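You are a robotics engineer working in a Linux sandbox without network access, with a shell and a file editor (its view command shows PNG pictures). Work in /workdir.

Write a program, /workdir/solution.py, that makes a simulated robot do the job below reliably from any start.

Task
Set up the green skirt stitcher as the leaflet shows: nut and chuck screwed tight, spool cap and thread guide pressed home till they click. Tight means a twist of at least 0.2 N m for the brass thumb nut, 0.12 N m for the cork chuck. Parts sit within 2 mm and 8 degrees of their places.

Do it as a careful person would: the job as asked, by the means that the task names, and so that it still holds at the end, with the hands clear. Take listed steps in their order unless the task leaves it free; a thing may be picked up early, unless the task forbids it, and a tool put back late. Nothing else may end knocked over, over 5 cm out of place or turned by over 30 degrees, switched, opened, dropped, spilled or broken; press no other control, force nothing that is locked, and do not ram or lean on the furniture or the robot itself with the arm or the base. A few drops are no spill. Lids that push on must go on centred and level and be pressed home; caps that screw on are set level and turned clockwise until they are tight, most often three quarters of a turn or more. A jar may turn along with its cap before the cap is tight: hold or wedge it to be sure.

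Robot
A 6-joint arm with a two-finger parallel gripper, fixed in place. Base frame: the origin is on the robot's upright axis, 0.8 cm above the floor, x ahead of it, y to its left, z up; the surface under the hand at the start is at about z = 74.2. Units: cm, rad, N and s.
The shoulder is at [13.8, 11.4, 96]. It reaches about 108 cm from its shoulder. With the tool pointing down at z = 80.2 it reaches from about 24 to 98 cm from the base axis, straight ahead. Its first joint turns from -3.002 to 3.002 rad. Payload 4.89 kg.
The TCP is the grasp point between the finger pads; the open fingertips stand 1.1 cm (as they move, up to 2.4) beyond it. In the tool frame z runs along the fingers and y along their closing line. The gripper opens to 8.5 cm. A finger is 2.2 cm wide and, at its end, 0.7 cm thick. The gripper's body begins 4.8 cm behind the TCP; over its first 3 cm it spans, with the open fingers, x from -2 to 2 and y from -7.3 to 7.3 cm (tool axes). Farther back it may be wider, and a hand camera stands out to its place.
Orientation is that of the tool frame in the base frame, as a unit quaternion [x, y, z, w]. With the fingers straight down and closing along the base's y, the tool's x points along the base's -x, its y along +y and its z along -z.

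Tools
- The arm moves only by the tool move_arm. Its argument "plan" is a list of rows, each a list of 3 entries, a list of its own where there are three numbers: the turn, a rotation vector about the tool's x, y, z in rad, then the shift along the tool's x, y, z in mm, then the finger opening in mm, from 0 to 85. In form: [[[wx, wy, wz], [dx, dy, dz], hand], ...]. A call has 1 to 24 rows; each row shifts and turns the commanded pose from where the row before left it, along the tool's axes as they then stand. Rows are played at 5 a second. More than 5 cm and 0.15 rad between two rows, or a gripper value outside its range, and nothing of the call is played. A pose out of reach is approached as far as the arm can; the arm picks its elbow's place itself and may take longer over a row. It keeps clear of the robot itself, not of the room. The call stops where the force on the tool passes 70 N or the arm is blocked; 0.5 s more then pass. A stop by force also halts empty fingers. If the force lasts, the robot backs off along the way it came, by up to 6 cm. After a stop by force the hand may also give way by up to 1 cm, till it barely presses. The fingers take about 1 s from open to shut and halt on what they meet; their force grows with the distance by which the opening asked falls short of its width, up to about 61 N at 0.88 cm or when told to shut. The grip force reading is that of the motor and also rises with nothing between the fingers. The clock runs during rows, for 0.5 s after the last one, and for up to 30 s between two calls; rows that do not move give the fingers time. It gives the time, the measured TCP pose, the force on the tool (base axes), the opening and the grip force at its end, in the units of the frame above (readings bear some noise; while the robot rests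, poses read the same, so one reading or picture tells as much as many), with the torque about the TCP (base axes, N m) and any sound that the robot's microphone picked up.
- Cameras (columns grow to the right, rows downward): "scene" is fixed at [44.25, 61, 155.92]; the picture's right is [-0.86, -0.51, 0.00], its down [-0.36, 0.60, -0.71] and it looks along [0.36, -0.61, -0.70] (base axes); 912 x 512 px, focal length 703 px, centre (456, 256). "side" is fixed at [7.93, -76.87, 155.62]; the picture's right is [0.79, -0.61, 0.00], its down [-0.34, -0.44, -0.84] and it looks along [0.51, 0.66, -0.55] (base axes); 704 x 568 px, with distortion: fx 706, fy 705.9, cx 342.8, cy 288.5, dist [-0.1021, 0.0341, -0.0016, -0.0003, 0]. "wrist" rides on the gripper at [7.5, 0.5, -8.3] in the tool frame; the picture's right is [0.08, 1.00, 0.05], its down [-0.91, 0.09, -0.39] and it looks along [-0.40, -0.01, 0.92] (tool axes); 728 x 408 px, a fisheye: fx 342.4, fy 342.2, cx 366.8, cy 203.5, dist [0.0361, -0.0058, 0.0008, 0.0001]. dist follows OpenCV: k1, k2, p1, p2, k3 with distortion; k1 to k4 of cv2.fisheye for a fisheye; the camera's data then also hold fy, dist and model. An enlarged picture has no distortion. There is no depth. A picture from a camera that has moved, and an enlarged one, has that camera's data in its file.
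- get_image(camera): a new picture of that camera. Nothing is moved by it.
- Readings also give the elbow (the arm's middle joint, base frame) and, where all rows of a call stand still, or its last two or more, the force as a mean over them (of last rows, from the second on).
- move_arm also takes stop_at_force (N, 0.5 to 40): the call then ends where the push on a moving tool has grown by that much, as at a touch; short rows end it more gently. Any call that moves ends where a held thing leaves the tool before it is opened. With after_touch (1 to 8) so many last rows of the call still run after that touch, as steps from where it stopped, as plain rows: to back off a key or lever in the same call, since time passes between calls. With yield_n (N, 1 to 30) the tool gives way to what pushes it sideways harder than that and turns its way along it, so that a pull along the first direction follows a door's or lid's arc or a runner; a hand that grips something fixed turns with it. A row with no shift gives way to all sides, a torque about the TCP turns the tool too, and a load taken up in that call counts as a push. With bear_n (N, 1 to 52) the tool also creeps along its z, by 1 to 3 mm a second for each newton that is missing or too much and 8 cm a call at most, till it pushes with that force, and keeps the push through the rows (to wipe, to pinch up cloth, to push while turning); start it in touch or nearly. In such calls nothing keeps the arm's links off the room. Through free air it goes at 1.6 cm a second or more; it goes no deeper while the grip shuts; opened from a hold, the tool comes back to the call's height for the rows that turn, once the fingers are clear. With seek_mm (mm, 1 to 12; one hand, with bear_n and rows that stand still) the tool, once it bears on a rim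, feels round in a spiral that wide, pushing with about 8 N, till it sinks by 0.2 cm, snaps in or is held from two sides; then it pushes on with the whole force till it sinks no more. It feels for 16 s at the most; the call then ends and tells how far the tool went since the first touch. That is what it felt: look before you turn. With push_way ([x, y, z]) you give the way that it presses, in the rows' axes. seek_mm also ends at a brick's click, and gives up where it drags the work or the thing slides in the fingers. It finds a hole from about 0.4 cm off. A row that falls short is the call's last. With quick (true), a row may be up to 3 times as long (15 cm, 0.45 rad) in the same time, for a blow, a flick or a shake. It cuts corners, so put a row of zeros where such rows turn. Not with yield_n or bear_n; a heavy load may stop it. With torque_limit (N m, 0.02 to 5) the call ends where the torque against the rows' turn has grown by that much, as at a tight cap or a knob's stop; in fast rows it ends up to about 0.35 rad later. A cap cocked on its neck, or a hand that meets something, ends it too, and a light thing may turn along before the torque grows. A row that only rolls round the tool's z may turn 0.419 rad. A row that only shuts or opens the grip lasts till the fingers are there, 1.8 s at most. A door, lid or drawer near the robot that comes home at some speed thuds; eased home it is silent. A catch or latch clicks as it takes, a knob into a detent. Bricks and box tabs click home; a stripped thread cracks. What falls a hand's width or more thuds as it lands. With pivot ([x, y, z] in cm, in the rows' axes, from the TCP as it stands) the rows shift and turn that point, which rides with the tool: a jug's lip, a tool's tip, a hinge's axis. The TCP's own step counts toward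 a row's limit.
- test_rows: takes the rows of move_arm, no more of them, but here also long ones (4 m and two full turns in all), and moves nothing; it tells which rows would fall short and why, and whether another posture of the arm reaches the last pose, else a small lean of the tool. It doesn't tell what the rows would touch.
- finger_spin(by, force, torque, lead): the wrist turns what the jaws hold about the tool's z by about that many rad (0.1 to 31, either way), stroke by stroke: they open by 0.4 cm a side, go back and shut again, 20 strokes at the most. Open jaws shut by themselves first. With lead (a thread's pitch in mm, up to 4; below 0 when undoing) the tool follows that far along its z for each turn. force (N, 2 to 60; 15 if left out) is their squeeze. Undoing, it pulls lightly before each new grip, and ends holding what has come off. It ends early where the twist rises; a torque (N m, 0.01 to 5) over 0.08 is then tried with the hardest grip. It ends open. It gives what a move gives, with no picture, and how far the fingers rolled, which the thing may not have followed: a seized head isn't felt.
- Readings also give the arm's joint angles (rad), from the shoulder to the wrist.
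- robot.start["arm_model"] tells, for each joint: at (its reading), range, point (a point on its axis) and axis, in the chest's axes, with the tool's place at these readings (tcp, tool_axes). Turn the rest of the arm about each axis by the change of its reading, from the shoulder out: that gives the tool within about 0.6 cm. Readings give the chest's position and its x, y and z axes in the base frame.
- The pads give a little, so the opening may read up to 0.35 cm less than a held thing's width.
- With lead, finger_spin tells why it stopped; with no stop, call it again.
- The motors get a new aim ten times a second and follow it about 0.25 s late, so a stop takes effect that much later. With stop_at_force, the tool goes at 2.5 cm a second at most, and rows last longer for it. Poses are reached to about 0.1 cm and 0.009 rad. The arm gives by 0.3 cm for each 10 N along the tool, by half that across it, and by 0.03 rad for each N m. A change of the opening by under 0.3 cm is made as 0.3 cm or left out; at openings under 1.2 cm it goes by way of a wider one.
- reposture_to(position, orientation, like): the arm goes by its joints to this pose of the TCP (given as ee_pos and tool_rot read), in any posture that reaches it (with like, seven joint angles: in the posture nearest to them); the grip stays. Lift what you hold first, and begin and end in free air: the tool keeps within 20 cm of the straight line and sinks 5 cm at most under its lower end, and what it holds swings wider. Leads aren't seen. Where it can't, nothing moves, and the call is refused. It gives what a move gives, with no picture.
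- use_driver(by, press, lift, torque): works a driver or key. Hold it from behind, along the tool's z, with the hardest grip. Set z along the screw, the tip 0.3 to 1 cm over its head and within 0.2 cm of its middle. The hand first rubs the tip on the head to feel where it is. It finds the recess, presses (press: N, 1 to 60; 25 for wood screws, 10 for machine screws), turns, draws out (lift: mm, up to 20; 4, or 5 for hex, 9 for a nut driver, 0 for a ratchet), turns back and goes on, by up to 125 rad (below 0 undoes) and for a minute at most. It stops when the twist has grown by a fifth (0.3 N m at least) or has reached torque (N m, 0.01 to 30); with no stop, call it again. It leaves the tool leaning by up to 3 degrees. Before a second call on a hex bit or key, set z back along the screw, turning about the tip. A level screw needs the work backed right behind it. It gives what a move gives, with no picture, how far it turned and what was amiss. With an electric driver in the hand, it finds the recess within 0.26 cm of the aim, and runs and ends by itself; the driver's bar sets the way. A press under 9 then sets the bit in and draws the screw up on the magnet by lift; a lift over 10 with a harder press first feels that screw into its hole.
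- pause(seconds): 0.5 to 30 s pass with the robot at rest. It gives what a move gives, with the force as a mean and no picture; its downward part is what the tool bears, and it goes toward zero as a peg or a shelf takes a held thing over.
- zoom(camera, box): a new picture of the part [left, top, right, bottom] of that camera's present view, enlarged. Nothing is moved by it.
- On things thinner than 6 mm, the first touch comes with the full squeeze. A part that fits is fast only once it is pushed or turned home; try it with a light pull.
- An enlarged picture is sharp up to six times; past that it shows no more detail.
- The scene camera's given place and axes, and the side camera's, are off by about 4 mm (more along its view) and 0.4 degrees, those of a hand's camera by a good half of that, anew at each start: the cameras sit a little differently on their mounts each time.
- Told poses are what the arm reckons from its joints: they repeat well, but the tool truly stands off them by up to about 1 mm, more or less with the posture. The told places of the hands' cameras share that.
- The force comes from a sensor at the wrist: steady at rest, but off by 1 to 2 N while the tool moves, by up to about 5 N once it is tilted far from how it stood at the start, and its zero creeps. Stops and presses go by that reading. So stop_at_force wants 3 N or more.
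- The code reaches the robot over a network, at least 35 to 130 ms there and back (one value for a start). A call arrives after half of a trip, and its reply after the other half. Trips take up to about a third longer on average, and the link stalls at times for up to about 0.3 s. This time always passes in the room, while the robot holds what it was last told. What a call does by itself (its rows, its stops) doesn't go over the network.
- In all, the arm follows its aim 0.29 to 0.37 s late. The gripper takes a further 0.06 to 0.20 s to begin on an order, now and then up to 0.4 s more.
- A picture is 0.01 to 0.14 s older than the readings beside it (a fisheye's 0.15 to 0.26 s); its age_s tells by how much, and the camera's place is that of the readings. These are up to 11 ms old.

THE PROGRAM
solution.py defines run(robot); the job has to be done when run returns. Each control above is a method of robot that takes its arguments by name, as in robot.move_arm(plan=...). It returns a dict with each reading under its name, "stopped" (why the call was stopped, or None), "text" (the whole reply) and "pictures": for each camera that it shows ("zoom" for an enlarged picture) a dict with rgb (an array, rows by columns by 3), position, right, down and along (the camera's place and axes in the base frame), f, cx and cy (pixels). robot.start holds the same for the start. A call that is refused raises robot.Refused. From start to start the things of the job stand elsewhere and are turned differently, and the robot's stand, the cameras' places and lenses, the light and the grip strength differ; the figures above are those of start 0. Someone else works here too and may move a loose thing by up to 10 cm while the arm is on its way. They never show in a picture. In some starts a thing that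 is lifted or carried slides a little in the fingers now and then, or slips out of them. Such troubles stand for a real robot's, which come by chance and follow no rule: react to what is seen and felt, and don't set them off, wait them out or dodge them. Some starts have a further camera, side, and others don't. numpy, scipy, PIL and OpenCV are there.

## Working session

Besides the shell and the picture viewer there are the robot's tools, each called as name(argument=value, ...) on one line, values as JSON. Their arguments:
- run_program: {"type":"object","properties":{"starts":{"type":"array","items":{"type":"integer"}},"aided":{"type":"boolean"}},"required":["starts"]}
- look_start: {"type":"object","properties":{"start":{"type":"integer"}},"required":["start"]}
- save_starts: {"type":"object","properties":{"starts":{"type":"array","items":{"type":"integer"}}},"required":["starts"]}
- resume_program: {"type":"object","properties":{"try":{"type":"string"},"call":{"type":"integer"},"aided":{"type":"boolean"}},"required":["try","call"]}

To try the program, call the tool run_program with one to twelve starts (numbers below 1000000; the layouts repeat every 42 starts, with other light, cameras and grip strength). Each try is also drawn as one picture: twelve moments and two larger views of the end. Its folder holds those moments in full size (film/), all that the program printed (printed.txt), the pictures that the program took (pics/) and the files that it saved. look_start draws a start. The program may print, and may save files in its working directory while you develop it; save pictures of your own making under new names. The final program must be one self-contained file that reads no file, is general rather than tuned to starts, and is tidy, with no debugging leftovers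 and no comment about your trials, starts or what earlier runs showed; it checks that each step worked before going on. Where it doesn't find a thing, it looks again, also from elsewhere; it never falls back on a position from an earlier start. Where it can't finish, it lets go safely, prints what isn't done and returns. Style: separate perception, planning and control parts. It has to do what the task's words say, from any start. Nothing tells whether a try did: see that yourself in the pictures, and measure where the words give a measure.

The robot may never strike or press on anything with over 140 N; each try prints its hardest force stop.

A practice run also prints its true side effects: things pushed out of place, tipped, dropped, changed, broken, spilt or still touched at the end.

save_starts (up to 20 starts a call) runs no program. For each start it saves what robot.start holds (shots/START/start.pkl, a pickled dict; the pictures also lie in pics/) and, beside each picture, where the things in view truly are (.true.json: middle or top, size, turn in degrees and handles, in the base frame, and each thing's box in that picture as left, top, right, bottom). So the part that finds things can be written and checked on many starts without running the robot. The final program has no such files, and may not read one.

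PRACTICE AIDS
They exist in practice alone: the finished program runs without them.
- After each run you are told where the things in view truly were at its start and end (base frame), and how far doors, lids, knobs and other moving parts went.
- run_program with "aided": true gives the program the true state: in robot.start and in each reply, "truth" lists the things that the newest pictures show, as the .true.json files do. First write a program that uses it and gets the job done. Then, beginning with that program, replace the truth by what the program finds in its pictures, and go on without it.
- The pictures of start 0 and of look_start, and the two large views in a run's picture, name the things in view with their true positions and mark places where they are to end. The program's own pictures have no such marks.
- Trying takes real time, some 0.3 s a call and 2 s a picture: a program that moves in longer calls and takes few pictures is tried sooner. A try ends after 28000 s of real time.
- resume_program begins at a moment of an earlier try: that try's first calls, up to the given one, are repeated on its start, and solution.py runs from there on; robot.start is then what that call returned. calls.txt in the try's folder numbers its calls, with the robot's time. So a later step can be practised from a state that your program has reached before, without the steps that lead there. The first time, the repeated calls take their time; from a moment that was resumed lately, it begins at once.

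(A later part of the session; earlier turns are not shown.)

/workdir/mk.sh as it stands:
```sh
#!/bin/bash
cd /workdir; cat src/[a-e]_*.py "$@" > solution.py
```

```bash
cd /workdir && sed -n 420,500p src/b_perception.py && cat src/c_planning.py
```

```text
        on_post = any(span(part.pose.p - stitcher.post_top(post)) < 0.9 for post in POSTS)
        lowest = stitcher.pose.p[2] - 0.35 if stitcher.is_under(part.pose.p, -0.3) else stitcher.table - 0.5
        highest = stitcher.pose.p[2] + 2.0 if stitcher.is_under(part.pose.p) else stitcher.table + 1.25
        if part.kind is DISC:
            highest, least_match = (stitcher.table + 2.5, least_match) if self.has_steel_peg(part) else (highest, 0.56)
        return part.match > least_match and colour > 0.25 and lowest < part.lowest < highest and not on_post

    def has_steel_peg(self, disc):
        """Tension discs wait on steel pegs; the washer that looks like them is on a wooden one."""
        tip = disc.pose.outward(circle(0.1, 0.4, 8)[0])
        return span(disc.pose.axis) < 0.25 and sample(self.hsv[..., 1], self.views[0].project(tip)[None]).mean() < 0.22


def found_on_post(stitcher, step, views, plays):
    """The step's part, if it shows between its seat and the post's top, about one of `plays` off its line."""
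    home = stitcher.seated(step)
    rises = np.arange(-0.4, stitcher.post_top(step.post)[2] - home.lowest + 0.2, 0.4)
    fits = [fitted(home.shifted(shift), views, [0.02 + play / 4] * 2 + [0.3], 0.01 + play / 6, (8, 4, 2, 2))
            for rise, play in product(rises, plays) for shift in circle(play, rise, int(1 + 12 * np.sqrt(play)))[0]]
    part = max(fits, key=lambda fit: fit.match - 0.3 * min(stitcher.gap(fit, step), 0.3))
    return part if part.match > 0.36 and part.lowest > home.lowest - 0.25 else None


class World:
    """What is known of the table: the stitcher, the parts, and the edges of everything else."""

    def __init__(self, stitcher):
        self.stitcher = stitcher
        self.loose, self.mounted = [], []
        self.clutter = np.zeros((0, 3))

    def note_edges(self, points):
        points = np.concatenate([self.clutter, points[~self.stitcher.is_under(points, 0.3)]])
        self.clutter = points[thinned(points, 0.25)]
        for part in self.loose + self.mounted:
            self.explain(part)

    def rivals(self, part):
        """The loose parts that were noted in this one's place."""
        return [other for other in self.loose
                if span(other.pose.p - part.pose.p) < 0.8 * max(other.shape.radius, part.shape.radius)]

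    def is_another_kind(self, part):
        return any(other.kind is not part.kind and other.match > part.match for other in self.rivals(part))

    def note_part(self, part):
        """Adds a loose part, unless a better match takes up its place."""
        rivals = self.rivals(part)
        if all(part.match >= other.match for other in rivals):
            self.loose = [other for other in self.loose if other not in rivals] + [part]
            self.explain(part)

    def expect(self, part):
        """Notes a part as the first of its kind to be looked for."""
        part = replace(part, match=1.0)
        self.loose = [other for other in self.loose if np.linalg.norm(other.pose.p - part.pose.p) > 1.0] + [part]
        self.explain(part)
        return part

    def explain(self, part):
        """Takes the part's own edges out of the clutter."""
        self.clutter = self.clutter[cKDTree(part.skin).query(self.clutter, distance_upper_bound=1.0)[0] > 0.6]

    def forget(self, part):
        self.loose = [other for other in self.loose if other is not part]

    def best(self, kind):
        return max((part for part in self.loose if part.kind is kind), key=match_of, default=None)

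    def obstacles(self):
        return np.concatenate([self.clutter, self.stitcher.skin(), *(part.skin for part in self.loose + self.mounted)])


# ======================================================================================
# Planning
# ======================================================================================

WIDE_OPEN = 8.5


def tool_axes(heading, lean=0.0):
    """Fingers down with the camera behind `heading`, then pointed ahead by `lean`."""
    return turn(UP * heading) @ turn([0.0, -lean, 0.0]) @ np.diag([-1.0, 1.0, -1.0])


def tip_reach(opening):
    """How far the fingertips stand beyond the TCP; they swing on 5.7 cm links."""
    return 2.4 - 5.715 + np.sqrt(5.715 ** 2 - (opening / 2 - 0.6) ** 2)


class Kinematics:
    """The arm in its elbow-up posture, with link lengths taken from the robot's own model."""
    MOVING = [0, 1, 3, 4, 5, 6]
    STRAIGHTEST_ELBOW = 0.16

    def __init__(self, start):
        model = start["arm_model"]
        points, axes = np.array(model["point"])[self.MOVING], np.array(model["axis"])[self.MOVING]
        self.limits = np.array(model["range"])[self.MOVING] + [0.05, -0.05]
        self.limits[2, 0] = self.STRAIGHTEST_ELBOW
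        self.root = points[0] + start["chest position"]
        self.upper = np.linalg.norm(np.cross(points[2] - points[1], axes[1]))
        self.fore = np.linalg.norm(np.cross(points[3] - points[2], axes[1]))
        self.aside = (points[4] - points[0]) @ axes[1]
        self.wrist = (points[4] - points[5]) @ axes[4]
        self.hand = (model["tcp"] - points[4]) @ axes[5]

    def heading(self, point):
        """The first joint's angle with the wrist over this point."""
        out = point - self.root
        return bearing(out) - np.arcsin(min(self.aside / max(span(out), 1e-6), 1.0))

    def joints(self, pose):
        """The joint angles that reach a tool pose, or None."""
        wrist = pose.p - self.hand * pose.axis
        first = self.heading(wrist)
        ahead, aside = level(first), level(first + np.pi / 2)
        link = unit(np.cross(pose.axis, aside))
        out = wrist - self.wrist * link - self.root
        x, z = out @ ahead, out[2]
        cosine = (x * x + z * z - self.upper ** 2 - self.fore ** 2) / (2 * self.upper * self.fore)
        if abs(cosine) > 1:
            return None
        elbow = np.arccos(cosine)
        shoulder = np.arctan2(x, z) - np.arctan2(self.fore * np.sin(elbow), self.upper + self.fore * cosine)
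        pitch = np.arctan2(-link[2], link @ ahead)
        roll = np.arctan2(np.cross(pose.R[:, 0], link) @ pose.axis, -link @ pose.R[:, 0])
        angles = np.array([first, shoulder, elbow, shoulder + elbow - pitch, np.arccos(pose.axis @ aside), roll])
        return angles if np.all((angles >= self.limits[:, 0]) & (angles <= self.limits[:, 1])) else None

    def chain(self, angles):
        """The tool pose at these joint angles, and the arm's corners from the elbow outward."""
        first, shoulder, elbow, bend, swivel, roll = angles
        ahead, aside = level(first), level(first + np.pi / 2)
        pitch = shoulder + elbow - bend
        link = ahead * np.cos(pitch) - UP * np.sin(pitch)
        axis = aside * np.cos(swivel) + np.cross(aside, link) * np.sin(swivel)
        corners = self.root + np.cumsum([
            self.upper * (ahead * np.sin(shoulder) + UP * np.cos(shoulder)),
            self.fore * (ahead * np.sin(shoulder + elbow) + UP * np.cos(shoulder + elbow)),
            self.aside * aside, self.wrist * link], 0)
        x = -link * np.cos(roll) - np.cross(axis, link) * np.sin(roll)
        return Pose(corners[-1] + self.hand * axis, np.column_stack([x, np.cross(axis, x), axis])), corners

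    def sweep(self, start, goal):
        """Joint angles on the way from one set to another, a few cm of the tool's travel apart."""
        count = int(np.max(np.abs(goal - start) * [22, 22, 14, 8, 8, 4])) + 1
        return list(np.linspace(start, goal, count + 1)[1:])

    def path(self, start, goal):
        """Tool poses on the joints' direct way from these angles to a pose."""
        angles = self.joints(goal)
        if angles is None:
            raise Setback("a pose is out of reach")
        return [self.chain(each)[0] for each in self.sweep(start, angles)]

    def raised(self, pose, height):
        """The joint angles with the tool lifted to at least this height, and drawn in if need be."""
        lifted = pose.shifted(UP * max(height - pose.p[2], 0.0))
        inward = -level(bearing(pose.p - self.root))
        choices = (self.joints(lifted.shifted(inward * distance)) for distance in np.arange(0.0, 30.0, 0.5))
        return next((angles for angles in choices if angles is not None), None)


@dataclass(frozen=True, eq=False)
class Grip:
    """A part between the pads, with its pose in the tool frame."""
    part: Part
    width: float
    SLACK = 1.1

    @property
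    def opening(self):
        """The opening that frees the part."""
        return self.width + self.SLACK


@dataclass(frozen=True, eq=False)
class Placing:
    """Where the tool lets go of a part: on its post, or on the table for a new grip."""
    cost: float
    tool: Pose
    rise: float
    on_post: bool

    @property
    def hover(self):
        if self.tool is None:
            raise Setback("there is no place to put it")
        return self.tool.shifted(UP * self.rise)


class Planner:
    """Chooses poses that the arm reaches with room to spare. The robot is taken as a set of balls."""
    HALF_PAD = 1.1
    HOVER = 1.5
    LEANS = (0.0, 0.2, -0.2, 0.4, -0.4, 0.6, -0.6, 0.78, -0.78, 0.95, -0.95)
    OFFSETS = (0.0, 0.35, -0.35, 0.7, -0.7)
    ROUND = np.linspace(0, 2 * np.pi, 24, endpoint=False)
    REGRIP_COST = 3.0

    def __init__(self, kinematics, camera, world):
        self.kinematics, self.camera, self.stitcher = kinematics, camera, world.stitcher
        self.table, self.points = world.stitcher.table, world.obstacles()
        self.obstacles = cKDTree(self.points[self.points[:, 2] > self.table + 0.3])
        self.hands = {}

    def hand(self, opening):
        """Balls (x, y, z, radius) in the tool frame: those of the fingers, and those of the body."""
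        if opening not in self.hands:
            y, tip = opening / 2, tip_reach(max(opening - 1.0, 0.0))
            finger = [(x, y + 0.35, tip - back, 0.38) for x in (-0.78, -0.26, 0.26, 0.78)
                      for back in (0.33, 0.85, 1.35, 1.85)]
            finger += [ball for x in (-0.55, 0.55) for ball in (
                (x, y + 0.65, tip - 2.6, 0.65), (x, y + 0.9, tip - 3.5, 0.9), (x, y + 1.8, tip - 4.8, 1.3),
                (2 * x, y / 2 + 1.6, -4.0, 0.9))]
            finger += [(0, y / 2 + 3.7, -5.0, 1.6), (0, 1.0, -6.8, 2.0)]
            body = [(0, 5.6, -7.0, 1.8), (0, -5.6, -7.0, 1.8), (-4.0, 0, -10.0, 2.5), (5.0, 0, -12.0, 2.0),
                    (*(self.camera.p - 1.6 * self.camera.axis), 2.4), *((0, 0, z, 3.9) for z in range(-23, -10, 3))]
            self.hands[opening] = np.concatenate([finger, np.multiply(finger, [1, -1, 1, 1])]), np.array(body)
        return self.hands[opening]

    def crowding(self, angles, opening, load=None, margin=0.0):
        """A cost for the lack of room: 0 with enough of it, about 5 where something is touched."""
        pose, corners = self.kinematics.chain(angles)
        fingers, body = self.hand(opening)
        links, _ = join([segment(a, b, 4.0) for a, b in zip(corners, corners[1:])])
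        groups = [(pose.outward(fingers[:, :3]), fingers[:, 3], 0.5), (pose.outward(body[:, :3]), body[:, 3], 1.5),
                  (links, 4.2, 2.0), (corners[1:], 5.5, 2.0)]
        if load is not None:
            groups.append((pose.outward(load), 0.0, 0.5))
        cost = 0.0
        for centres, radii, wanted in groups:
            distances = self.obstacles.query(centres, distance_upper_bound=np.max(radii) + wanted + margin)[0]
            over_table = np.where((radii > 0.4) | (margin > 0), centres[:, 2] - self.table, np.inf)
            lack = max(1 - np.min(np.minimum(distances, over_table) - radii) / (wanted + margin), 0.0)
            cost += lack ** 2 + 20 * max(lack - 0.8, 0.0)
        return cost

    def strain(self, pose, opening, rise, margin=0.0):
        """The cost of coming down to a tool pose from `rise` above it."""
        angles = self.kinematics.joints(pose)
        above = None if angles is None else self.kinematics.joints(pose.shifted(UP * rise))
        if above is None:
            return np.inf
        stretch = max(0.55 - min(angles[2], above[2]), 0.0)
        wrist = 0.01 * angles[5] ** 2 + max(abs(angles[5]) - 2.6, 0.0) + 4 * max(abs(np.cos(angles[4])) - 0.75, 0.0)
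        return 6 * stretch ** 2 + wrist + self.crowding(angles, opening, margin=margin)

    def cheapest(self, options, opening, rise, margin=0.0):
        """The best of some (cost, tool pose) options, with its strain added."""
        best = (np.inf, None)
        for cost, pose in sorted(options, key=first):
            if cost >= best[0]:
                break
            best = min(best, (cost + self.strain(pose, opening, rise, margin), pose), key=first)
        return best

    def route(self, start, goal, opening, grip=None):
        """Three legs of tool poses from joint angles to a pose: up, across just clear of everything, down."""
        kinematics = self.kinematics
        here, load = kinematics.chain(start)[0], grip.part.skin[::8] if grip else None
        best = (np.inf, None)
        for height in (6, 8, 10, 12, 14, 16, 18, 21, 25, 30, 36):
            ends = [kinematics.raised(pose, self.table + height) for pose in (here, goal)]
            if any(angles is None for angles in ends):
                continue
            across = ends[:1] + kinematics.sweep(*ends)
            cost = max(self.crowding(angles, opening, load, 1.5) for angles in across)
            best = min(best, (cost + 0.001 * height, across), key=first)
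            if cost < 0.02:
                break
        if best[1] is None:
            raise Setback("there is no way to the next pose")
        poses = [kinematics.chain(angles)[0] for angles in best[1]]
        rises, sinks = poses[0].p[2] > here.p[2] + 0.1, poses[-1].p[2] > goal.p[2] + 0.01
        return poses[:1] if rises else [], poses[1:], [goal] if sinks else []

    def vantage(self, target, distance, side):
        """Three tool poses for a scan of the target; `side` turns the line of sight about the vertical."""
        ahead = self.kinematics.heading(target) + side
        options = []
        for aside in np.linspace(-np.pi, np.pi, 12, endpoint=False):
            for slant in np.arange(0.25, 1.2, 0.1):
                axes = tool_axes(ahead + aside, slant - 0.3)
                eye = target - distance * tool_axes(ahead + aside, slant)[:, 2]
                options.append((slant + 0.4 * abs(aside), Pose(eye - axes @ self.camera.p, axes)))
        best = (np.inf, None)
        for cost, pose in sorted(options, key=first):
            if cost >= best[0]:
                break
            poses = [pose.shifted(pose.R @ offset) for offset in circle(0.08 * distance, 0.0, 3)[0]]
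            best = min(best, (cost + max(self.strain(each, WIDE_OPEN, 0.0, 1.5) for each in poses), poses), key=first)
        if best[1] is None:
            raise Setback("a place can't be looked at")
        return best[1]

    def grasps(self, part, radius, height):
        """The (cost, tool pose, grip) of each way to take a part with the closing line level."""
        axis = part.pose.axis
        upright = span(axis) < 0.1
        start = (self.kinematics.heading(part.pose.p) if upright else bearing(axis)) + np.pi / 2
        floor = max(part.lowest + min(0.5 * part.shape.height - 0.35, 0.12), self.table + 0.02)
        for closing in map(level, start + self.ROUND):
            along = closing @ axis
            if abs(along) < 0.52:
                cost, width, middle = 12 * along ** 2 + 80 * along ** 4, 2 * radius, part.foot + axis * height
                squared = part.pointed(unit(axis - along * closing))
                squared = squared.shifted(middle - squared.foot - squared.pose.axis * height)
            elif abs(along) > 0.96:
                cost, width, middle = 0.5 + 25 * (1 - abs(along)), part.shape.height, part.pose.p
                squared = part.pointed(np.sign(along) * closing)
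            else:
                continue
            for lean, offset in product(self.LEANS, self.OFFSETS):
                heading = bearing(closing) - np.pi / 2
                axes = tool_axes(heading, lean)
                corner = self.HALF_PAD * (np.cos(lean) + abs(np.sin(lean)))
                pad = middle + level(heading) * offset + UP * max(floor + corner - middle[2], 0.0)
                overhang = max(np.abs((middle - pad) @ axes).max() + 0.25 - self.HALF_PAD, 0.0)
                tool = Pose(pad + axes[:, 2] * (self.HALF_PAD - tip_reach(width)), axes)
                yield cost + lean ** 2 + offset ** 2 + 3 * overhang, tool, Grip(squared.moved(tool.inverse()), width)

    def grasp(self, part, step, tried):
        """The tool pose and grip that take a part best, given where it goes next and what was tried in vain."""
        ways = [part] + [part.pointed(-part.pose.axis)] * bool(part.kind.reversible and part.tilt > 1.0)
        picks = [(cost + rank, tool, grip)
                 for way in ways for rank, place in enumerate(np.array(part.kind.grips) * self.stitcher.scale)
                 for cost, tool, grip in self.grasps(way, *place)]
        best, onward = (np.inf, None, None), {}
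        for cost, tool, grip in sorted(picks, key=first):
            if cost >= best[0]:
                break
            cost += sum(span(tool.p - old.p) < 0.3 and np.trace(tool.R.T @ old.R) > 2.8 for old in tried)
            cost += self.strain(tool, grip.opening, self.clearing(part, tool))
            if cost < best[0]:
                hold = tuple(np.round(grip.part.pose.axis, 1))
                if hold not in onward:
                    onward[hold] = self.placing(grip, step).cost
                best = min(best, (cost + onward[hold], tool, grip), key=first)
        if best[1] is None:
            raise Setback("it is out of reach")
        return best[1:]

    @staticmethod
    def clearing(part, tool):
        """How far the tool has to rise from a grasp for the fingers to be over the part."""
        top = 2 * part.pose.p[2] - part.lowest
        return top + 3.6 - tool.p[2]

    def placing(self, grip, step):
        """Where a held part goes: on its post or, if it can't with this grip, down on the table."""
        direct = self.mounting(grip, step)
        return direct if direct.cost < self.REGRIP_COST else min(direct, self.setting_down(grip), key=lambda p: p.cost)

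    def spun(self, grip, middle, axis):
        """The (cost, tool pose) options, all round the vertical, that give a held part this middle and tilt."""
        for spin in self.ROUND:
            axes = turn(UP * spin) @ swing(axis, UP)
            lean = angle_between(axes[:, 2], -UP)
            if lean < 1.05:
                yield 1.5 * lean ** 2, Pose(middle - axes @ grip.part.pose.p, axes)

    def mounting(self, grip, step):
        home = self.stitcher.seated(step)
        top = self.stitcher.post_top(step.post)[2]
        depth = top - home.lowest
        options = [(cost + 0.4 * gap, tool) for gap in (0.2, 0.8, 1.4, 1.9) if gap < depth - 0.5
                   for cost, tool in self.spun(grip, home.pose.p + UP * gap, grip.part.pose.axis)]
        cost, tool = self.cheapest(options, grip.opening, depth + self.HOVER)
        rise = top + self.HOVER - grip.part.moved(tool).lowest if tool else 0.0
        return Placing(cost, tool, rise, True)

    def setting_down(self, grip):
        """A free spot for a held part: standing if the grip allows, else on its side."""
        held, tip = grip.part, tip_reach(grip.width)
        ups = [(self.REGRIP_COST, held.pose.axis)]
        if span(held.pose.axis) > 0.3:
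            ups.append((2 * self.REGRIP_COST, unit(held.pose.axis * held.pose.axis[2] - UP)))
        solid = np.concatenate([held.skin, [(x, 0.0, tip) for x in (-self.HALF_PAD, self.HALF_PAD)]])
        options = [(extra + spot_cost + cost, tool) for spot_cost, spot in self.free_spots for extra, up in ups
                   for cost, tool in self.spun(grip, spot - UP * np.min((solid - held.pose.p) @ up), up)]
        return Placing(*self.cheapest(options, grip.opening, 3.0), 3.0, False)

    @cached_property
    def free_spots(self):
        """The (cost, point) of a few bare places on the table that are easy to reach."""
        spots = np.array([self.stitcher.point([along, across, -PLATE_THICKNESS])
                          for along in range(-32, 33, 2) for across in range(-22, 15, 2)])
        room = cKDTree(self.points[:, :2]).query(spots[:, :2])[0]
        costs = 0.4 * np.maximum(10 - room, 0) + ((span(spots - self.kinematics.root) - 64) / 30) ** 2
        order = [i for i in np.argsort(costs) if room[i] > 7]
        return [(costs[order[i]], spots[order[i]]) for i in sorted(thinned(spots[order], 8.0))[:4]]

    def over(self, tips, opening):
        """The upright tool pose with the most room that has its fingertips at this point."""
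        options = [(0.0, Pose(tips + UP * tip_reach(opening), tool_axes(heading))) for heading in self.ROUND]
        _, tool = self.cheapest(options, opening, 3.0)
        if tool is None:
            raise Setback("a post is out of reach")
        return tool
```

```bash
cd /workdir && cat src/d_control.py src/e_job.py
```

```text
# ======================================================================================
# Control
# ======================================================================================

class Arm:
    """Moves the tool, keeps the latest readings and takes the hand camera's pictures."""
    MOST_ROWS = 24
    STILL = (np.zeros(3), np.zeros(3))
    SQUEEZE, HARDEST_SQUEEZE = 0.6, 1.0
    TOUCH = 6.0
    LIGHTEST_PRESS, HARDEST_PRESS = 10.0, 58.0

    def __init__(self, robot):
        self.robot = robot
        self.reading = robot.start
        self.opening = min(self.width, WIDE_OPEN)
        self.settled = True
        self.clicked = False
        self.mount = np.zeros(6)
        self.lens = robot.start["pictures"]["wrist"]
        self.camera = self.pose.inverse() @ View(self.lens).told

    @property
    def pose(self):
        return Pose(np.array(self.reading["ee_pos"], float), Rotation.from_quat(self.reading["tool_rot"]).as_matrix())

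    @property
    def joints(self):
        return np.array(self.reading["joint angles"])[Kinematics.MOVING]

    @property
    def width(self):
        return self.reading["gripper_width"]

    def call(self, control, **arguments):
        try:
            self.reading = getattr(self.robot, control)(**arguments)
        except self.robot.Refused as refusal:
            raise Setback(f"the robot refused a call: {refusal}") from refusal
        self.settled = control == "pause"
        self.clicked |= any(sound in str(self.reading.get("heard")) for sound in ("snap", "click"))
        return self.reading

    def play(self, rows, **options):
        """Plays (turn, shift) rows; tells whether all of them ran."""
        plan = [[list(map(float, spin)), [10 * float(d) for d in shift], 10 * float(self.opening)]
                for spin, shift in rows]
        return not any(self.call("move_arm", plan=plan[i:i + self.MOST_ROWS], **options)["stopped"]
                       for i in range(0, len(plan), self.MOST_ROWS))

    def rows_through(self, poses, step):
        """Rows that go through the poses in straight lines, at most `step` cm each."""
        rows, here = [], self.pose
        for pose in poses:
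            change = here.inverse() @ pose
            spin = turn_vector(change.R)
            count = int(max(np.linalg.norm(change.p) / step, np.linalg.norm(spin) / 0.145)) + 1
            rows += [(spin / count, change.p @ turn(spin * i / count) / count) for i in range(count)]
            here = pose
        return rows

    def follow(self, poses, step=4.0):
        if not self.play(self.rows_through(poses, step)):
            raise Setback(f"a move ended early ({self.reading['stopped']})")

    def slide(self, shift, step=2.0):
        """Shifts the tool without turning it."""
        self.follow([self.pose.shifted(shift)], step)

    def creep(self, shift):
        """Shifts the tool slowly; tells whether it got there without a touch."""
        return self.play(self.rows_through([self.pose.shifted(shift)], 0.22), stop_at_force=self.TOUCH)

    def lower(self, distance):
        """Creeps down until something stays in the way; gives the distance that is left."""
        goal = self.pose.p[2] - distance
        while not self.creep(-UP * distance):
            before, distance = distance, self.pose.p[2] - goal
            if distance < 0.05 or before - distance < 0.08:
                return distance
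        return 0.0

    def seek(self):
        """Feels round for the hole or the post under the held part, and sinks in if it finds it."""
        self.play([self.STILL] * 4, bear_n=8, seek_mm=4, push_way=[float(x) for x in -self.pose.R[2]])

    def set_opening(self, opening):
        self.opening = float(np.clip(opening, 0.0, WIDE_OPEN))
        self.play([self.STILL] * 2)

    def close_on(self, width, squeeze=SQUEEZE):
        self.set_opening(width - squeeze)
        if not self.holds(width):
            raise Setback("the fingers did not close on the part")

    def holds(self, width):
        return self.opening < width and self.opening + 0.13 < self.width < width + 0.45

    def press(self):
        """Pushes straight down, harder and harder, until a click has been heard; then eases off."""
        unloaded, pushed = np.array(self.reading["wrist_force"]), np.zeros(3)
        while pushed[2] > -5.0:
            force = self.reading["wrist_force"] - unloaded
            if force[2] > (self.LIGHTEST_PRESS if self.clicked else self.HARDEST_PRESS):
                break
            step = np.r_[0.02 * force[:2], -0.22]
            self.slide(step)
            pushed += step
        self.slide(-pushed)

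    def spin(self, torque):
        """Runs a nut down its thread by a few turns; tells whether it came to a stop."""
        stopped = self.call("finger_spin", by=25, lead=1.0, torque=torque)["stopped"]
        self.opening = self.width
        return bool(stopped)

    def twist(self, width, torque):
        """Grips hard and turns clockwise in small steps up to this torque; gives the most that was felt."""
        unloaded, felt = self.reading["wrist_torque"][2], [0.0]
        self.close_on(width, self.HARDEST_SQUEEZE)
        while max(felt) < torque and len(felt) <= 30:
            self.play([(UP * 0.025, np.zeros(3))])
            felt.append(self.reading["wrist_torque"][2] - unloaded)
        return max(felt)

    def look(self, points):
        """An enlarged hand-camera picture that holds these points, taken at rest."""
        if not self.settled:
            self.call("pause", seconds=0.7)
        lens, local = self.lens, nudged(self.pose @ self.camera, self.mount).inward(points)
        matrix = np.array([[lens["f"], 0, lens["cx"]], [0, lens.get("fy", lens["f"]), lens["cy"]], [0, 0, 1]])
        flat = local[:, :2] / np.maximum(local[:, 2:], 1.0)
        middle, half = (flat.max(0) + flat.min(0)) / 2, max(np.ptp(flat, axis=0).max() / 2, 0.18)
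        corners = np.c_[middle + half * np.array([[-1, -1], [1, -1], [-1, 1], [1, 1]]), np.ones(4)][None]
        model = cv2.fisheye if lens.get("model") == "fisheye" else cv2
        distortion = np.array(lens.get("dist", np.zeros(4)), float)
        pixels = model.projectPoints(corners, np.zeros(3), np.zeros(3), matrix, distortion)[0].reshape(4, 2)
        size = np.array(lens["rgb"].shape[1::-1])
        low, high = np.sort(pixels, 0)[1:3]
        low = np.clip(low, 0, size - 40)
        box = np.r_[low, np.clip(high, low + 40, size)]
        return View(self.robot.zoom(camera="wrist", box=[int(b) for b in box])["pictures"]["zoom"], self.mount)

    def look_at(self, point, radius):
        across = (self.pose @ self.camera).R[:, :2].T * radius
        return self.look(np.r_[point + across, point - across])


# ======================================================================================
# The job
# ======================================================================================

class Calibration:
    """Finds the stitcher and measures it, and with it the hand camera's mount."""
    ROUGH_TABLE = 74.2

    def __init__(self, arm, kinematics):
        self.arm, self.kinematics = arm, kinematics

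    def hold_over(self, point, spin=0.0):
        pose = Pose(point, tool_axes(self.kinematics.heading(point) + spin))
        self.arm.follow(self.kinematics.path(self.arm.joints, pose))

    def sightings(self, height):
        """Rough poses of the plate: from the pictures at the start, then from a look round."""
        pictures = self.arm.robot.start["pictures"]
        for name in sorted(set(pictures) - {"wrist"}):
            yield find_plate(View(pictures[name]), height)
        for side in (0.0, 0.6, -0.6):
            target = self.kinematics.root * [1, 1, 0] + 62 * level(side) + UP * height
            self.hold_over(target + UP * 38)
            yield find_plate(self.arm.look_at(target, 32), height)

    def overview(self, plate):
        """The stitcher as three views of its label give it, and these views; None if it isn't there."""
        rim = [np.r_[(PLATE_HALF + 2) * (along, across), 0] for along in (-1, 1) for across in (-1, 1)]
        views, labels = [], []
        for spin in (0.0, 1.6, -1.6, -0.8, 0.8, 2.4):
            self.hold_over(plate.p + UP * 22, spin)
            view = self.arm.look(plate.outward(rim))
            plate = plate if views else find_plate(view, plate.p[2]) or plate
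            found = find_label(view, plate)
            if found is not None:
                views.append(view)
                labels.append(found[1])
            if len(views) == 3:
                stitcher, matches = Stitcher.from_labels(views, labels, found[0]).refined(views, (8, 5, 3, 2))
                if matches.min() > 0.35:
                    return stitcher, views
                del views[matches.argmin()], labels[matches.argmin()]
        return None

    def touch_plate(self, stitcher):
        """The plate's height as the fingertips feel it."""
        arm = self.arm
        arm.opening = 2.0
        spin = stitcher.values[3] + np.pi / 2 - self.kinematics.heading(stitcher.pose.p)
        self.hold_over(stitcher.point(BARE_PLATE) + UP * 13, np.arctan(np.tan(spin)))
        arm.slide(-UP * 8.0)
        left = arm.lower(6.0)
        height = arm.pose.p[2] - tip_reach(arm.width)
        arm.slide(UP * 11)
        arm.opening = WIDE_OPEN
        if left < 0.1:
            raise Stuck("the stitcher's plate is not where it seemed to be")
        return height

    def measure(self):
        """The stitcher, and the colour of white in the hand camera."""
        plates = filter(None, self.sightings(self.ROUGH_TABLE + PLATE_THICKNESS))
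        stitcher, views = next(filter(None, map(self.overview, plates)), (None, None))
        if stitcher is None:
            raise Stuck("the stitcher was not found")
        white, height = stitcher.white(views), self.touch_plate(stitcher)
        stitcher, _ = stitcher.refined(views, (3, 2), height)
        self.arm.mount = stitcher.mount
        for post, spin in (("pin", 0), ("stud", 2), ("stud", 0), ("stud", -2), ("socket", 0), ("spindle", 0)):
            self.hold_over(stitcher.on_post(post, 12), spin)
            views.append(self.arm.look_at((stitcher.on_post(post, 0) + stitcher.post_top(post)) / 2, 6))
        stitcher, _ = stitcher.refined(views, (10, 6, 3, 2), height)
        self.arm.mount = stitcher.mount
        return stitcher, white


class Job:
    """Takes the leaflet's steps in their order, checking each and trying again after a setback."""
    AREAS = ((-34, -15), (-34, 13), (-11, 13), (-11, -15), (11, -15), (11, 13), (34, 13), (34, -15))
    SIDES = (0.0, 1.2, -1.2)
    TOLERANCE = 0.2

    def __init__(self, robot):
        self.arm, self.kinematics = Arm(robot), Kinematics(robot.start)
        self.world = self.stitcher = self.white = self.grip = None
        self.tried, self.done = [], []

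    def run(self):
        self.stitcher, self.white = Calibration(self.arm, self.kinematics).measure()
        self.world = World(self.stitcher)
        for place in self.areas():
            self.survey(place)
        for step in STEPS:
            self.take(step)

    def take(self, step):
        self.arm.clicked, self.tried = False, []
        self.insist(self.put_on_post, step, 12)
        self.world.mounted.append(self.stitcher.seated(step))
        if step.clicks:
            self.insist(self.press_home, step, 3)
        if step.twist:
            self.insist(self.screw_tight, step, 3)
        self.done.append(step)

    def insist(self, action, step, attempts):
        """Repeats an action until it tells that it is done."""
        for _ in range(attempts):
            try:
                if action(step):
                    return
            except Setback as setback:
                print(f"{step.kind.name}: {setback}")
                self.free_hand()
        raise Stuck(f"the {step.kind.name} could not be brought home")

    # ------------------------------------------------------------------------------ moving

    @property
    def held(self):
        return self.grip.part.moved(self.arm.pose)

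    def planner(self):
        return Planner(self.kinematics, self.arm.camera, self.world)

    def go(self, goal, opening=None):
        """Goes to a tool pose over whatever is in the way, and gives the fingers this opening on the way."""
        opening = self.arm.opening if opening is None else opening
        up, across, down = self.planner().route(self.arm.joints, goal, opening, self.grip)
        self.arm.follow(up)
        self.arm.opening = opening
        self.arm.follow(across, 2.0 if self.grip else 4.0)
        self.arm.follow(down, 2.5)

    def reach_down(self, tool):
        if self.arm.lower(self.arm.pose.p[2] - tool.p[2]) > 0.3:
            raise Setback("the fingers were blocked on their way down")

    def let_go(self):
        self.arm.set_opening(self.arm.width + Grip.SLACK)
        if self.grip:
            self.world.expect(self.held)
        self.grip = None
        with suppress(Setback):
            self.arm.slide(UP * 3.0)

    def free_hand(self):
        """Puts down whatever the fingers hold and gets them clear."""
        if self.grip and self.arm.holds(self.grip.width):
            with suppress(Setback):
                self.go(self.planner().setting_down(self.grip).hover)
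        if self.grip and self.arm.holds(self.grip.width):
            self.arm.lower(self.held.lowest - self.stitcher.table + 0.3)
        self.let_go()

    def withdraw(self):
        self.free_hand()
        if self.world:
            self.go(self.planner().over(self.stitcher.pose.p + UP * 22, WIDE_OPEN), WIDE_OPEN)

    # ----------------------------------------------------------------------------- looking

    def areas(self):
        return [self.stitcher.pose.outward([*area, 0.0]) for area in self.AREAS]

    def scan(self, place, distance, radius, side):
        target = np.r_[place[:2], self.stitcher.table + 1.0]
        poses = self.planner().vantage(target, distance, side)
        self.go(poses[0], WIDE_OPEN)
        views = [self.arm.look_at(target, radius)]
        for pose in poses[1:]:
            self.arm.follow([pose])
            views.append(self.arm.look_at(target, radius))
        scan = Scan(views, self.stitcher, self.white, lenient=side != self.SIDES[0])
        self.world.note_edges(scan.points)
        return scan

    def survey(self, place, side=0.0, wanted=None):
        """Notes the parts round a place: those that lie as usual, and the wanted kind however it lies."""
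        scan = self.scan(place, 45, 23, side)
        for kind in [wanted] if wanted else KINDS:
            for part in scan.find(kind, Scan.ANY_TILT if wanted else kind.tilts):
                self.world.note_part(part)

    def guesses(self, kind, side):
        """Parts that seem to be of this kind: as noted, then round the last known place, then anywhere."""
        last = (self.world.best(kind) or self.stitcher).pose.p
        places = sorted([last, *self.areas()], key=lambda place: span(place - last))
        offered = []
        while places or self.world.best(kind):
            guess = self.world.best(kind)
            if guess is None:
                self.survey(places.pop(0), side, kind)
                continue
            self.world.forget(guess)
            if sum(span(guess.pose.p - place) < 1.0 for place in offered) < 2:
                offered.append(guess.pose.p)
                yield guess

    def locate(self, step):
        """The step's part, freshly seen from close by, and the views of it."""
        guess = self.world.best(step.kind)
        if guess and span(guess.pose.p - self.stitcher.post_top(step.post)) < 1.5:
            part, views = self.look_at_post(step, step.stands_off + self.TOLERANCE)
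            if part is not None:
                self.world.forget(guess)
                return part, views
        for side in self.SIDES:
            for guess in self.guesses(step.kind, side):
                scan = self.scan(guess.pose.p, 26, 10, side)
                part = scan.find_again(guess)
                if part is not None and (side == self.SIDES[-1] or not self.is_doubtful(part)):
                    return part, scan.views
        raise Stuck(f"the {step.kind.name} was not found")

    def is_doubtful(self, part):
        """Whether another kind matches better in the part's place, or grasps there came to nothing."""
        grasps = sum(span(tool.p - part.pose.p) < part.shape.extent + 1.0 for tool in self.tried)
        return grasps >= 5 or self.world.is_another_kind(part)

    def look_at_post(self, step, tolerance):
        """The step's part as it shows at its post, or None, and the views; a second one settles any doubt."""
        home = self.stitcher.seated(step)
        views = [self.arm.look_at(home.pose.p, home.shape.extent + 3)]
        part = found_on_post(self.stitcher, step, views, (0.0, 0.07))
        if not self.stitcher.has_on(part, step, tolerance):
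            self.go(self.planner().vantage(home.pose.p, 20, 1.6)[0], WIDE_OPEN)
            views.append(self.arm.look_at(home.pose.p, home.shape.extent + 3))
            part = found_on_post(self.stitcher, step, views, (0.0, 0.07, 0.3, 0.6))
        return part, views

    def look_at_held(self):
        """Sees how the part sits in the fingers by now."""
        arm, held = self.arm, self.held
        held = seen_in_hand(held, arm.pose, arm.look_at(held.pose.p, held.shape.extent + 3))
        if held.match < 0.2:
            raise Setback("it does not show between the fingers")
        self.grip = replace(self.grip, part=held.moved(arm.pose.inverse()))

    # ---------------------------------------------------------------------------- handling

    def put_on_post(self, step):
        """Tells if the part is on its post, as far down as it goes by itself; if not, takes it there."""
        part, views = self.locate(step)
        if self.stitcher.has_on(part, step, step.stands_off + self.TOLERANCE):
            return True
        self.pick(part, views, step)
        for _ in range(4):
            placing = self.planner().placing(self.grip, step)
            if not placing.on_post:
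                self.free_hand()
                return False
            if self.thread(placing, step):
                self.let_go()
                return False
        raise Setback("it did not go onto its post")

    def pick(self, part, views, step):
        arm = self.arm
        part = self.world.expect(part)
        tool, grip = self.planner().grasp(part, step, self.tried)
        self.tried.append(tool)
        self.go(tool.shifted(UP * Planner.clearing(part, tool)), grip.opening)
        seen = seen_again(part, views, arm.look_at(part.pose.p, part.shape.extent + 3))
        if seen is None:
            raise Setback("it is no longer in its place")
        tool = tool.shifted(seen.pose.p - part.pose.p)
        arm.creep((tool.p - arm.pose.p) * [1, 1, 0] - UP * 0.6)
        self.reach_down(tool)
        arm.close_on(grip.width)
        self.world.forget(part)
        self.grip = replace(grip, part=grip.part.moved(arm.pose.inverse() @ tool))

    def thread(self, placing, step):
        """Lines the held part up with its post and lowers it; tells if it went on."""
        arm, top, goal = self.arm, self.stitcher.post_top(step.post), self.grip.part.moved(placing.tool)
        self.go(placing.hover)
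        self.look_at_held()
        if self.held.tilt > 0.07 or self.held.lowest < top[2] + 0.45:
            return False
        arm.clicked = False
        arm.creep(top + UP * 0.3 - self.held.foot)
        arm.lower(self.held.lowest - goal.lowest)
        engaged = top[2] - 0.25
        if arm.holds(self.grip.width) and self.held.foot[2] > engaged:
            arm.seek()
            self.look_at_held()
        if not arm.holds(self.grip.width):
            raise Setback("it slipped from the fingers")
        return self.held.foot[2] < engaged and span(self.held.foot - top) < 0.3

    def press_home(self, step):
        """Presses on the part with closed fingertips; tells if it has clicked and sits in its place."""
        home = self.stitcher.seated(step)
        self.go(self.planner().over(home.foot + UP * (home.shape.height + 2.0), 0.0), 0.0)
        self.arm.lower(2.3)
        self.arm.press()
        self.arm.slide(UP * 3.0)
        return self.arm.clicked and self.is_home(step)

    def screw_tight(self, step):
        """Spins the part down and twists it; tells if it has taken the twist and sits in its place."""
        arm, home = self.arm, self.stitcher.seated(step)
        radius, height = np.array(step.kind.grips[0]) * self.stitcher.scale
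        tool = self.planner().over(home.foot + UP * (height + 0.4 - Planner.HALF_PAD), 2 * radius)
        self.go(tool.shifted(UP * 3.0), 2 * radius + Grip.SLACK)
        self.reach_down(tool)
        for _ in range(4):
            stopped = arm.spin(step.twist + 0.06)
            arm.follow(self.kinematics.path(arm.joints, tool))
            if stopped:
                break
        felt = arm.twist(2 * radius, step.twist + 0.15)
        self.let_go()
        return felt > step.twist + 0.04 and self.is_home(step)

    def is_home(self, step):
        part, _ = self.look_at_post(step, self.TOLERANCE)
        return self.stitcher.has_on(part, step, self.TOLERANCE)


def run(robot):
    job = Job(robot)
    try:
        job.run()
    except (Setback, Stuck) as reason:
        print(f"Stopped: {reason}.")
    with suppress(Setback):
        job.withdraw()
    left = [step.kind.name for step in STEPS if step not in job.done]
    print(f"Not done: {', '.join(left)}." if left else "The stitcher is set up.")
```

```bash
cd /workdir && ./mk.sh && python -c "import solution" && cat dev/trace.py dev/drops.py dev/env.py dev/dig.py dev/sub.py
```

```text
import builtins as _b, time as _t, pickle as _pk, traceback as _tb
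_LOG=open('log.txt','w'); _T0=_t.time(); _S=dict(pics=0,truth=[],depth=0)
np.set_printoptions(suppress=True,linewidth=200,precision=2)
def _log(*a): _b.print('%4.0f'%(_t.time()-_T0),' '*_S['depth'],*a,file=_LOG,flush=True)
def print(*a): _log('PRINT',*a); _b.print(*[str(x)[:110] for x in a])
def _d(x):
    if isinstance(x,Part):
        s='<%s %s ax%s m%.2f'%(x.kind.name.split()[-1],x.pose.p,x.pose.axis,x.match)
        T=[t for t in _S['truth'] if t['name']==x.kind.name]
        if T and x.pose.p[2]>30:
            t=min(T,key=lambda t:np.linalg.norm(x.pose.p-t['centre'])); s+=' ERR%s tilt %.0f/%.0f'%(x.pose.p-t['centre'],np.degrees(x.tilt),t['tilt'])
        return s+'>'
    if isinstance(x,Pose): return 'Pose(%s z%s x%s)'%(x.p,x.axis,x.R[:,0])
    if isinstance(x,Grip): return 'Grip(%s w%.2f)'%(_d(x.part),x.width)
    if isinstance(x,Placing): return 'Placing(c%.2f %s rise%.1f %s)'%(x.cost,_d(x.tool),x.rise,x.on_post)
    if isinstance(x,Step): return x.kind.name
    if isinstance(x,Kind): return x.name
    if isinstance(x,(tuple,list)): return '('+', '.join(_d(y) for y in x[:5])+')'
    if isinstance(x,(float,np.floating)): return '%.2f'%x
    if isinstance(x,(np.ndarray,int,bool,np.bool_,str,type(None))): return str(x)
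    return type(x).__name__
def _wrap(owner,name,enter=True,args=True):
    f=owner[name] if isinstance(owner,dict) else getattr(owner,name)
    def g(*a,**k):
        A=' '.join(_d(x) for x in a[0 if isinstance(owner,dict) else 1:]) if args else ''
        if enter: _log('>',name,A)
        _S['depth']+=1
        try: r=f(*a,**k)
        finally: _S['depth']-=1
        if not enter: _log('=',name,A,'->',_d(r))
        elif r is not None: _log('<',name,_d(r))
        return r
    if isinstance(owner,dict): owner[name]=g
    else: setattr(owner,name,g)
for _n in 'take thread press_home screw_tight survey locate free_hand withdraw'.split():
    if hasattr(Job,_n): _wrap(Job,_n)
for _n in 'lower seek press spin twist close_on'.split(): _wrap(Arm,_n)
_sih=seen_in_hand; _H=[]
def seen_in_hand(held,tool,view):
    _H.append(dict(pic=_S['pics']-1,kind=held.kind.name,p=held.pose.p,R=held.pose.R,truth=[t for t in _S['truth'] if t['name']==held.kind.name])); _pk.dump(_H,open('hand.pkl','wb'))
    return _sih(held,tool,view)
for _n in 'seen_again seen_in_hand found_on_post'.split(): _wrap(globals(),_n,False,False)
_wrap(World,'note_part',False); _wrap(Planner,'grasp',False,False); _wrap(Stitcher,'refined',False,False)
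_call,_look,_run,_take=Arm.call,Arm.look,run,Job.take
def _c(self,control,**k):
    r=_call(self,control,**k)
    if control!='pause': _log('.',control[:4],len(k.get('plan',[])),{a:b for a,b in k.items() if a not in('plan','push_way')} or '','t',r['time'],r['ee_pos'],'F',r['wrist_force'],'Tz',r['wrist_torque'][2],'w',r['gripper_width'],r['gripper_force'],'j6',r['joint angles'][-1],r.get('heard',''),r.get('fingers rolled',''),(r['stopped'] or '')[:(60 if 'as much as' in (r['stopped'] or '') else 200)])
    return r
def _l(self,points):
    if not hasattr(self,'_z'):
        z=self._z=self.robot.zoom
        def zoom(**k):
            r=z(**k); _S['truth']=r.get('truth',[]); return r
        self.robot.zoom=zoom
    v=_look(self,points); _log('. pic',_S['pics']); _S['pics']+=1; return v
def _tk(self,step):
    W=self.world
    _pk.dump(dict(values=self.stitcher.values,white=self.white,clutter=W.clutter,loose=[(p.kind.name,p.pose.p,p.pose.R,p.match) for p in W.loose],start={k:v for k,v in self.arm.robot.start.items() if k!='pictures'},camera=(self.arm.camera.p,self.arm.camera.R)),open('world%02d.pkl'%STEPS.index(step),'wb'))
    return _take(self,step)
Arm.call,Arm.look,Job.take=_c,_l,_tk
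def run(robot):
    try: _run(robot)
    except Exception: _log(_tb.format_exc()); raise

_rng=np.random.default_rng(int(_t.time()*1000)%100000); _go=Job.go; _dropped=set(); _SKIP=set()
def _g(self,goal,opening=None):
    k=len(self.done)
    if not self.grip or k in _dropped or k in _SKIP: return _go(self,goal,opening)
    _dropped.add(k); arm=self.arm
    up,across,down=self.planner().route(arm.joints,goal,arm.opening,self.grip)
    arm.follow(up); rows=arm.rows_through(across,2.0); n=int(_rng.integers(1,len(rows)+1)); rows=rows[:n]
    arm.play(rows[:-3]); o=arm.opening; arm.opening=min(o+2.0,8.5); arm.play(rows[-3:]); arm.opening=o; arm.play([arm.STILL]*3)
    raise Setback('TEST DROP')
Job.go=_g
_st=Job.screw_tight
Job.screw_tight=lambda self,step: True
_tk2=Job.take
def _tk3(self,step):
    if any(s.post==step.post for s in _FAILED): self.done.append(step); return
    try: _tk2(self,step)
    except Stuck as e: print('STUCK',e); _FAILED.append(step); self.done.append(step); self.free_hand()
_FAILED=[]; Job.take=_tk3
_p0=print
def print(*a):
    if 'TEST DROP' in a[0]: _log('PRINT DROP')
    else: _p0(*a)
import glob, json, pickle, sys, os
import numpy as np
np.set_printoptions(suppress=True,linewidth=200)
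for f in sorted(glob.glob('/workdir/src/[a-e]_*.py')): exec(compile(open(f).read(),f,'exec'))
from lib0 import montage
def load(path):
    p=json.load(open(path[:-4]+'.json')); p['rgb']=cv2.imread(path)[...,::-1].copy(); return p
def rundir(s,n=None): return sorted(glob.glob(f'/workdir/runs/{"*" if n is None else "%03d"%n}_start{s}'))[-1]
def zooms(d): return [load(f) for f in sorted(glob.glob(d+'/pics/*_zoom.png'),key=lambda f:int(os.path.basename(f).split('_')[0]))]
def dots(im,px,col=(0,255,0),r=6):
    for p in px:
        if np.abs(p).max()<5000: cv2.circle(im,(int(p[0]*8),int(p[1]*8)),r,col,-1,cv2.LINE_AA,3)
    return im
def dataset(s,n=14):
    d=rundir(s,n); L=pickle.load(open(d+'/log.pkl','rb')); st=Stitcher(L['values']); z=[View(p,st.mount) for p in zooms(d)]
    return L,st,z[:9],[z[9+3*i:12+3*i] for i in range(8)],[z[33+3*i:36+3*i] for i in range(len(L['order']))]
def cloudmap(st,P,k=9,top=12):
    Q=st.pose.inward(P); Q[:,2]=P[:,2]-st.table; Q=Q[np.argsort(Q[:,2])]
    im=np.full((76*k,130*k,3),255,np.uint8); c=cv2.applyColorMap((np.sqrt(np.clip(Q[:,2]/top,0,1))*255).astype(np.uint8)[:,None],cv2.COLORMAP_TURBO)[:,0,::-1]
    for q,cc in zip(Q,c): cv2.circle(im,(int((q[0]+65)*k),int((40-q[1])*k)),1,tuple(int(x) for x in cc),-1)
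    return im
KN={k.name:k for k in KINDS}
class Run:
    def __init__(self,n,s):
        self.d=rundir(s,n); self.files=sorted(glob.glob(self.d+'/pics/*_zoom.png'),key=lambda f:int(os.path.basename(f).split('_')[0]))
        L=pickle.load(open(sorted(glob.glob(self.d+'/world*.pkl'))[0],'rb')); self.st=Stitcher(L['values']); self.white=L['white']; self.kin=Kinematics(L['start']); self.cam=Pose(*L['camera'])
    def view(self,i): return View(load(self.files[i]),self.st.mount)
    def tool(self,i): return self.view(i).told@self.cam.inverse()
    def scan(self,i,lenient=False): return Scan([self.view(i+k) for k in range(3)],self.st,self.white,lenient)
    def world(self,k):
        L=pickle.load(open(self.d+'/world%02d.pkl'%k,'rb')); W=World(self.st); W.clutter=L['clutter']
        W.loose=[Part(KN[n],Shape(KN[n].outline,self.st.scale),Pose(p,R),m) for n,p,R,m in L['loose']]; W.mounted=[self.st.seated(x) for x in STEPS[:k]]
        return W
    def part(self,kind,p,axis=UP): return Part(kind,Shape(kind.outline,self.st.scale),Pose(np.array(p,float),swing(UP,unit(axis))))
def overlay(v,parts=(),r=6):
    im=v.rgb.copy()
    for p in parts: dots(im,v.project(p.pose.outward(p.shape.contour(p.pose.inward(v.camera.p))[0])),r=r)
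    return im
def show(ims,name,cols=3,size=500):
    ims=[cv2.resize(i,(size,size*i.shape[0]//i.shape[1]),interpolation=cv2.INTER_AREA) for i in ims]; H=max(i.shape[0] for i in ims)
    ims=[np.pad(i,((0,H-i.shape[0]),(0,0),(0,0))) for i in ims]; cols=min(cols,len(ims)); ims+= [ims[0]*0]*(-len(ims)%cols)
    cv2.imwrite('/workdir/v/'+name+'.png',np.vstack([np.hstack(ims[i:i+cols]) for i in range(0,len(ims),cols)])[...,::-1])
def matchmap(v,p,size=700,pad=1.25):
    pts,tg=p.shape.contour(p.pose.inward(v.camera.p)); px=v.project(p.pose.outward(pts)); n=unit((v.project(p.pose.outward(pts+.01*tg))-px)[:,::-1]*[-1,1])
    o,s=edges_near(v,px,n,4); m=(s*np.exp(-.5*o**2)).max(1); c=(px.max(0)+px.min(0))/2; h=np.ptp(px,axis=0).max()/2*pad; k=size/2/h
    im=cv2.warpAffine(v.rgb,np.array([[k,0,size/2-k*c[0]],[0,k,size/2-k*c[1]]]),(size,size),flags=cv2.INTER_CUBIC)
    for q,mm in zip(px,m): dots(im,[(q-c)*k+size/2],(0,255,0) if mm>.5 else (0,0,255) if mm>.2 else (255,0,0),12)
    return im
import re
SK={k.name.split()[-1]:k for k in KINDS}
def allruns(first=15): return [(int(d[-3-len(d.split('_')[-1])-1:][:3]),int(d.split('start')[-1])) for d in sorted(glob.glob('/workdir/runs/*_start*')) if int(os.path.basename(d)[:3])>=first and os.path.exists(d+'/world00.pkl')]
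def vec(s): return np.array([float(x) for x in s.split()])
def events(n,s):
    """(what, step index, last pic, kind, p, axis, match, err) from the log"""
    pic=-1; k=-1; out=[]
    for l in open(rundir(s,n)+'/log.txt'):
        if '. pic' in l: pic=int(l.split()[-1])
        if '> take' in l: k+=1
        m=re.search(r'(locate|seen_again|seen_in_hand|found_on_post|note_part)\W+(?:-> )?\(?(?:None|<(\w+) \[(.*?)\] ax\[(.*?)\] m([\d.]+)(?: ERR\[(.*?)\])?)',l)
        if m: out.append(dict(what=m[1],k=k,pic=pic,kind=SK.get(m[2]),p=m[3] and vec(m[3]),ax=m[4] and vec(m[4]),m=m[5] and float(m[5]),err=m[6] and vec(m[6]),views=l.count('View')))
    return out
"""Digest of a run's log: one line per part, and everything unusual."""
import sys,re,glob,numpy as np
for d in [x for a in sys.argv[1:] for x in sorted(glob.glob(f'/workdir/runs/{a}' if '_' in a else f'/workdir/runs/{int(a):03d}_*'))]:
    print('##',d.split('/')[-1]); row=''; pic=0; odd=False; mins={}
    def flush():
        if row and odd: print('  ',row)
    for l in open(d+'/log.txt'):
        t=l.split()
        if '. pic' in l: pic=int(t[-1]); continue
        m=re.search(r' m([\d.]+)',l); e=re.search(r'ERR\[([^\]]*)\] tilt (\d+)/(\d+)',l)
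        def info(tag,low):
            global row,odd
            if not m: row+=f' {tag}:NONE@{pic}'; odd=True; return
            row+=f' {tag}{m[1]}'; mins[tag]=min(mins.get(tag,1),float(m[1]))
            if float(m[1])<low: row+=f'@{pic}'; odd=True
            if e and (np.abs(np.array(e[1].split(),float)).max()>.17 or abs(int(e[2])-int(e[3]))>3): row+=f'(ERR {e[1]} {e[2]}/{e[3]} @{pic})'; odd=True
        if '> take' in l: flush(); row=f'{t[0]}s {t[-1]}:'; odd=t[-1]=='guide'; n=0; g=0
        elif '< locate' in l: info('loc',.5)
        elif '= seen_again' in l: info('again',.5)
        elif '= seen_in_hand' in l: info('hand',.36)
        elif '= found_on_post' in l: info('post',.5)
        elif '= grasp' in l:
            z=float(re.search(r' z\[([^\]]*)\]',l)[1].split()[2]); row+=' G(lean%.1f w%s)'%(np.arccos(min(-z,1)),re.search(r' w([\d.]+)\)',l)[1]); g+=1; odd|=g>1
        elif '> thread' in l:
            z=float(re.search(r' z\[([^\]]*)\]',l)[1].split()[2]); row+=' T(%s lean%.1f)'%(t[3][8:],np.arccos(min(-z,1))); n+=1; odd|=n>1
        elif '> survey' in l and row: row+=' survey'; odd=True
        elif '> seek' in l: row+=' SEEK'; odd=True
        elif '> withdraw' in l: flush(); row=''; odd=False
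        elif '> free_hand' in l and row: row+=' free'; odd=True
        elif 'PRINT' in l: row+=f' [{t[0]}s @{pic} '+l.split('PRINT')[1].strip()[:100]+']'; odd=True
        elif re.search(r'\. (move|fing)',l):
            F=np.array(re.search(r'F \[([^\]]*)\]',l)[1].split(','),float); tail=l.split(' j6 ')[1].split(None,1); tail=tail[1].strip() if len(tail)>1 else ''
            if '. fing' in l: row+=' spin'+tail[:4]+('' if 'rose to the torque' in tail or len(tail)<8 else tail)
            elif tail and not re.match(r'stopped in row \d+: the force on the tool changed',tail): row+=f' <{tail[:60]} F{F}>'; odd=True
        elif '< twist' in l and float(l.split()[-1])<.27: row+=' twist'+l.split()[-1]; odd=True
        elif 'Traceback' in l or 'Error' in l or l.startswith('  File'): print(l.rstrip())
    flush(); print('   mins',mins)
def sub(p,pairs):
    s=open('/workdir/'+p).read()
    for a,b in pairs:
        assert s.count(a)==1,(p,a,s.count(a))
        s=s.replace(a,b)
    open('/workdir/'+p,'w').write(s)
```

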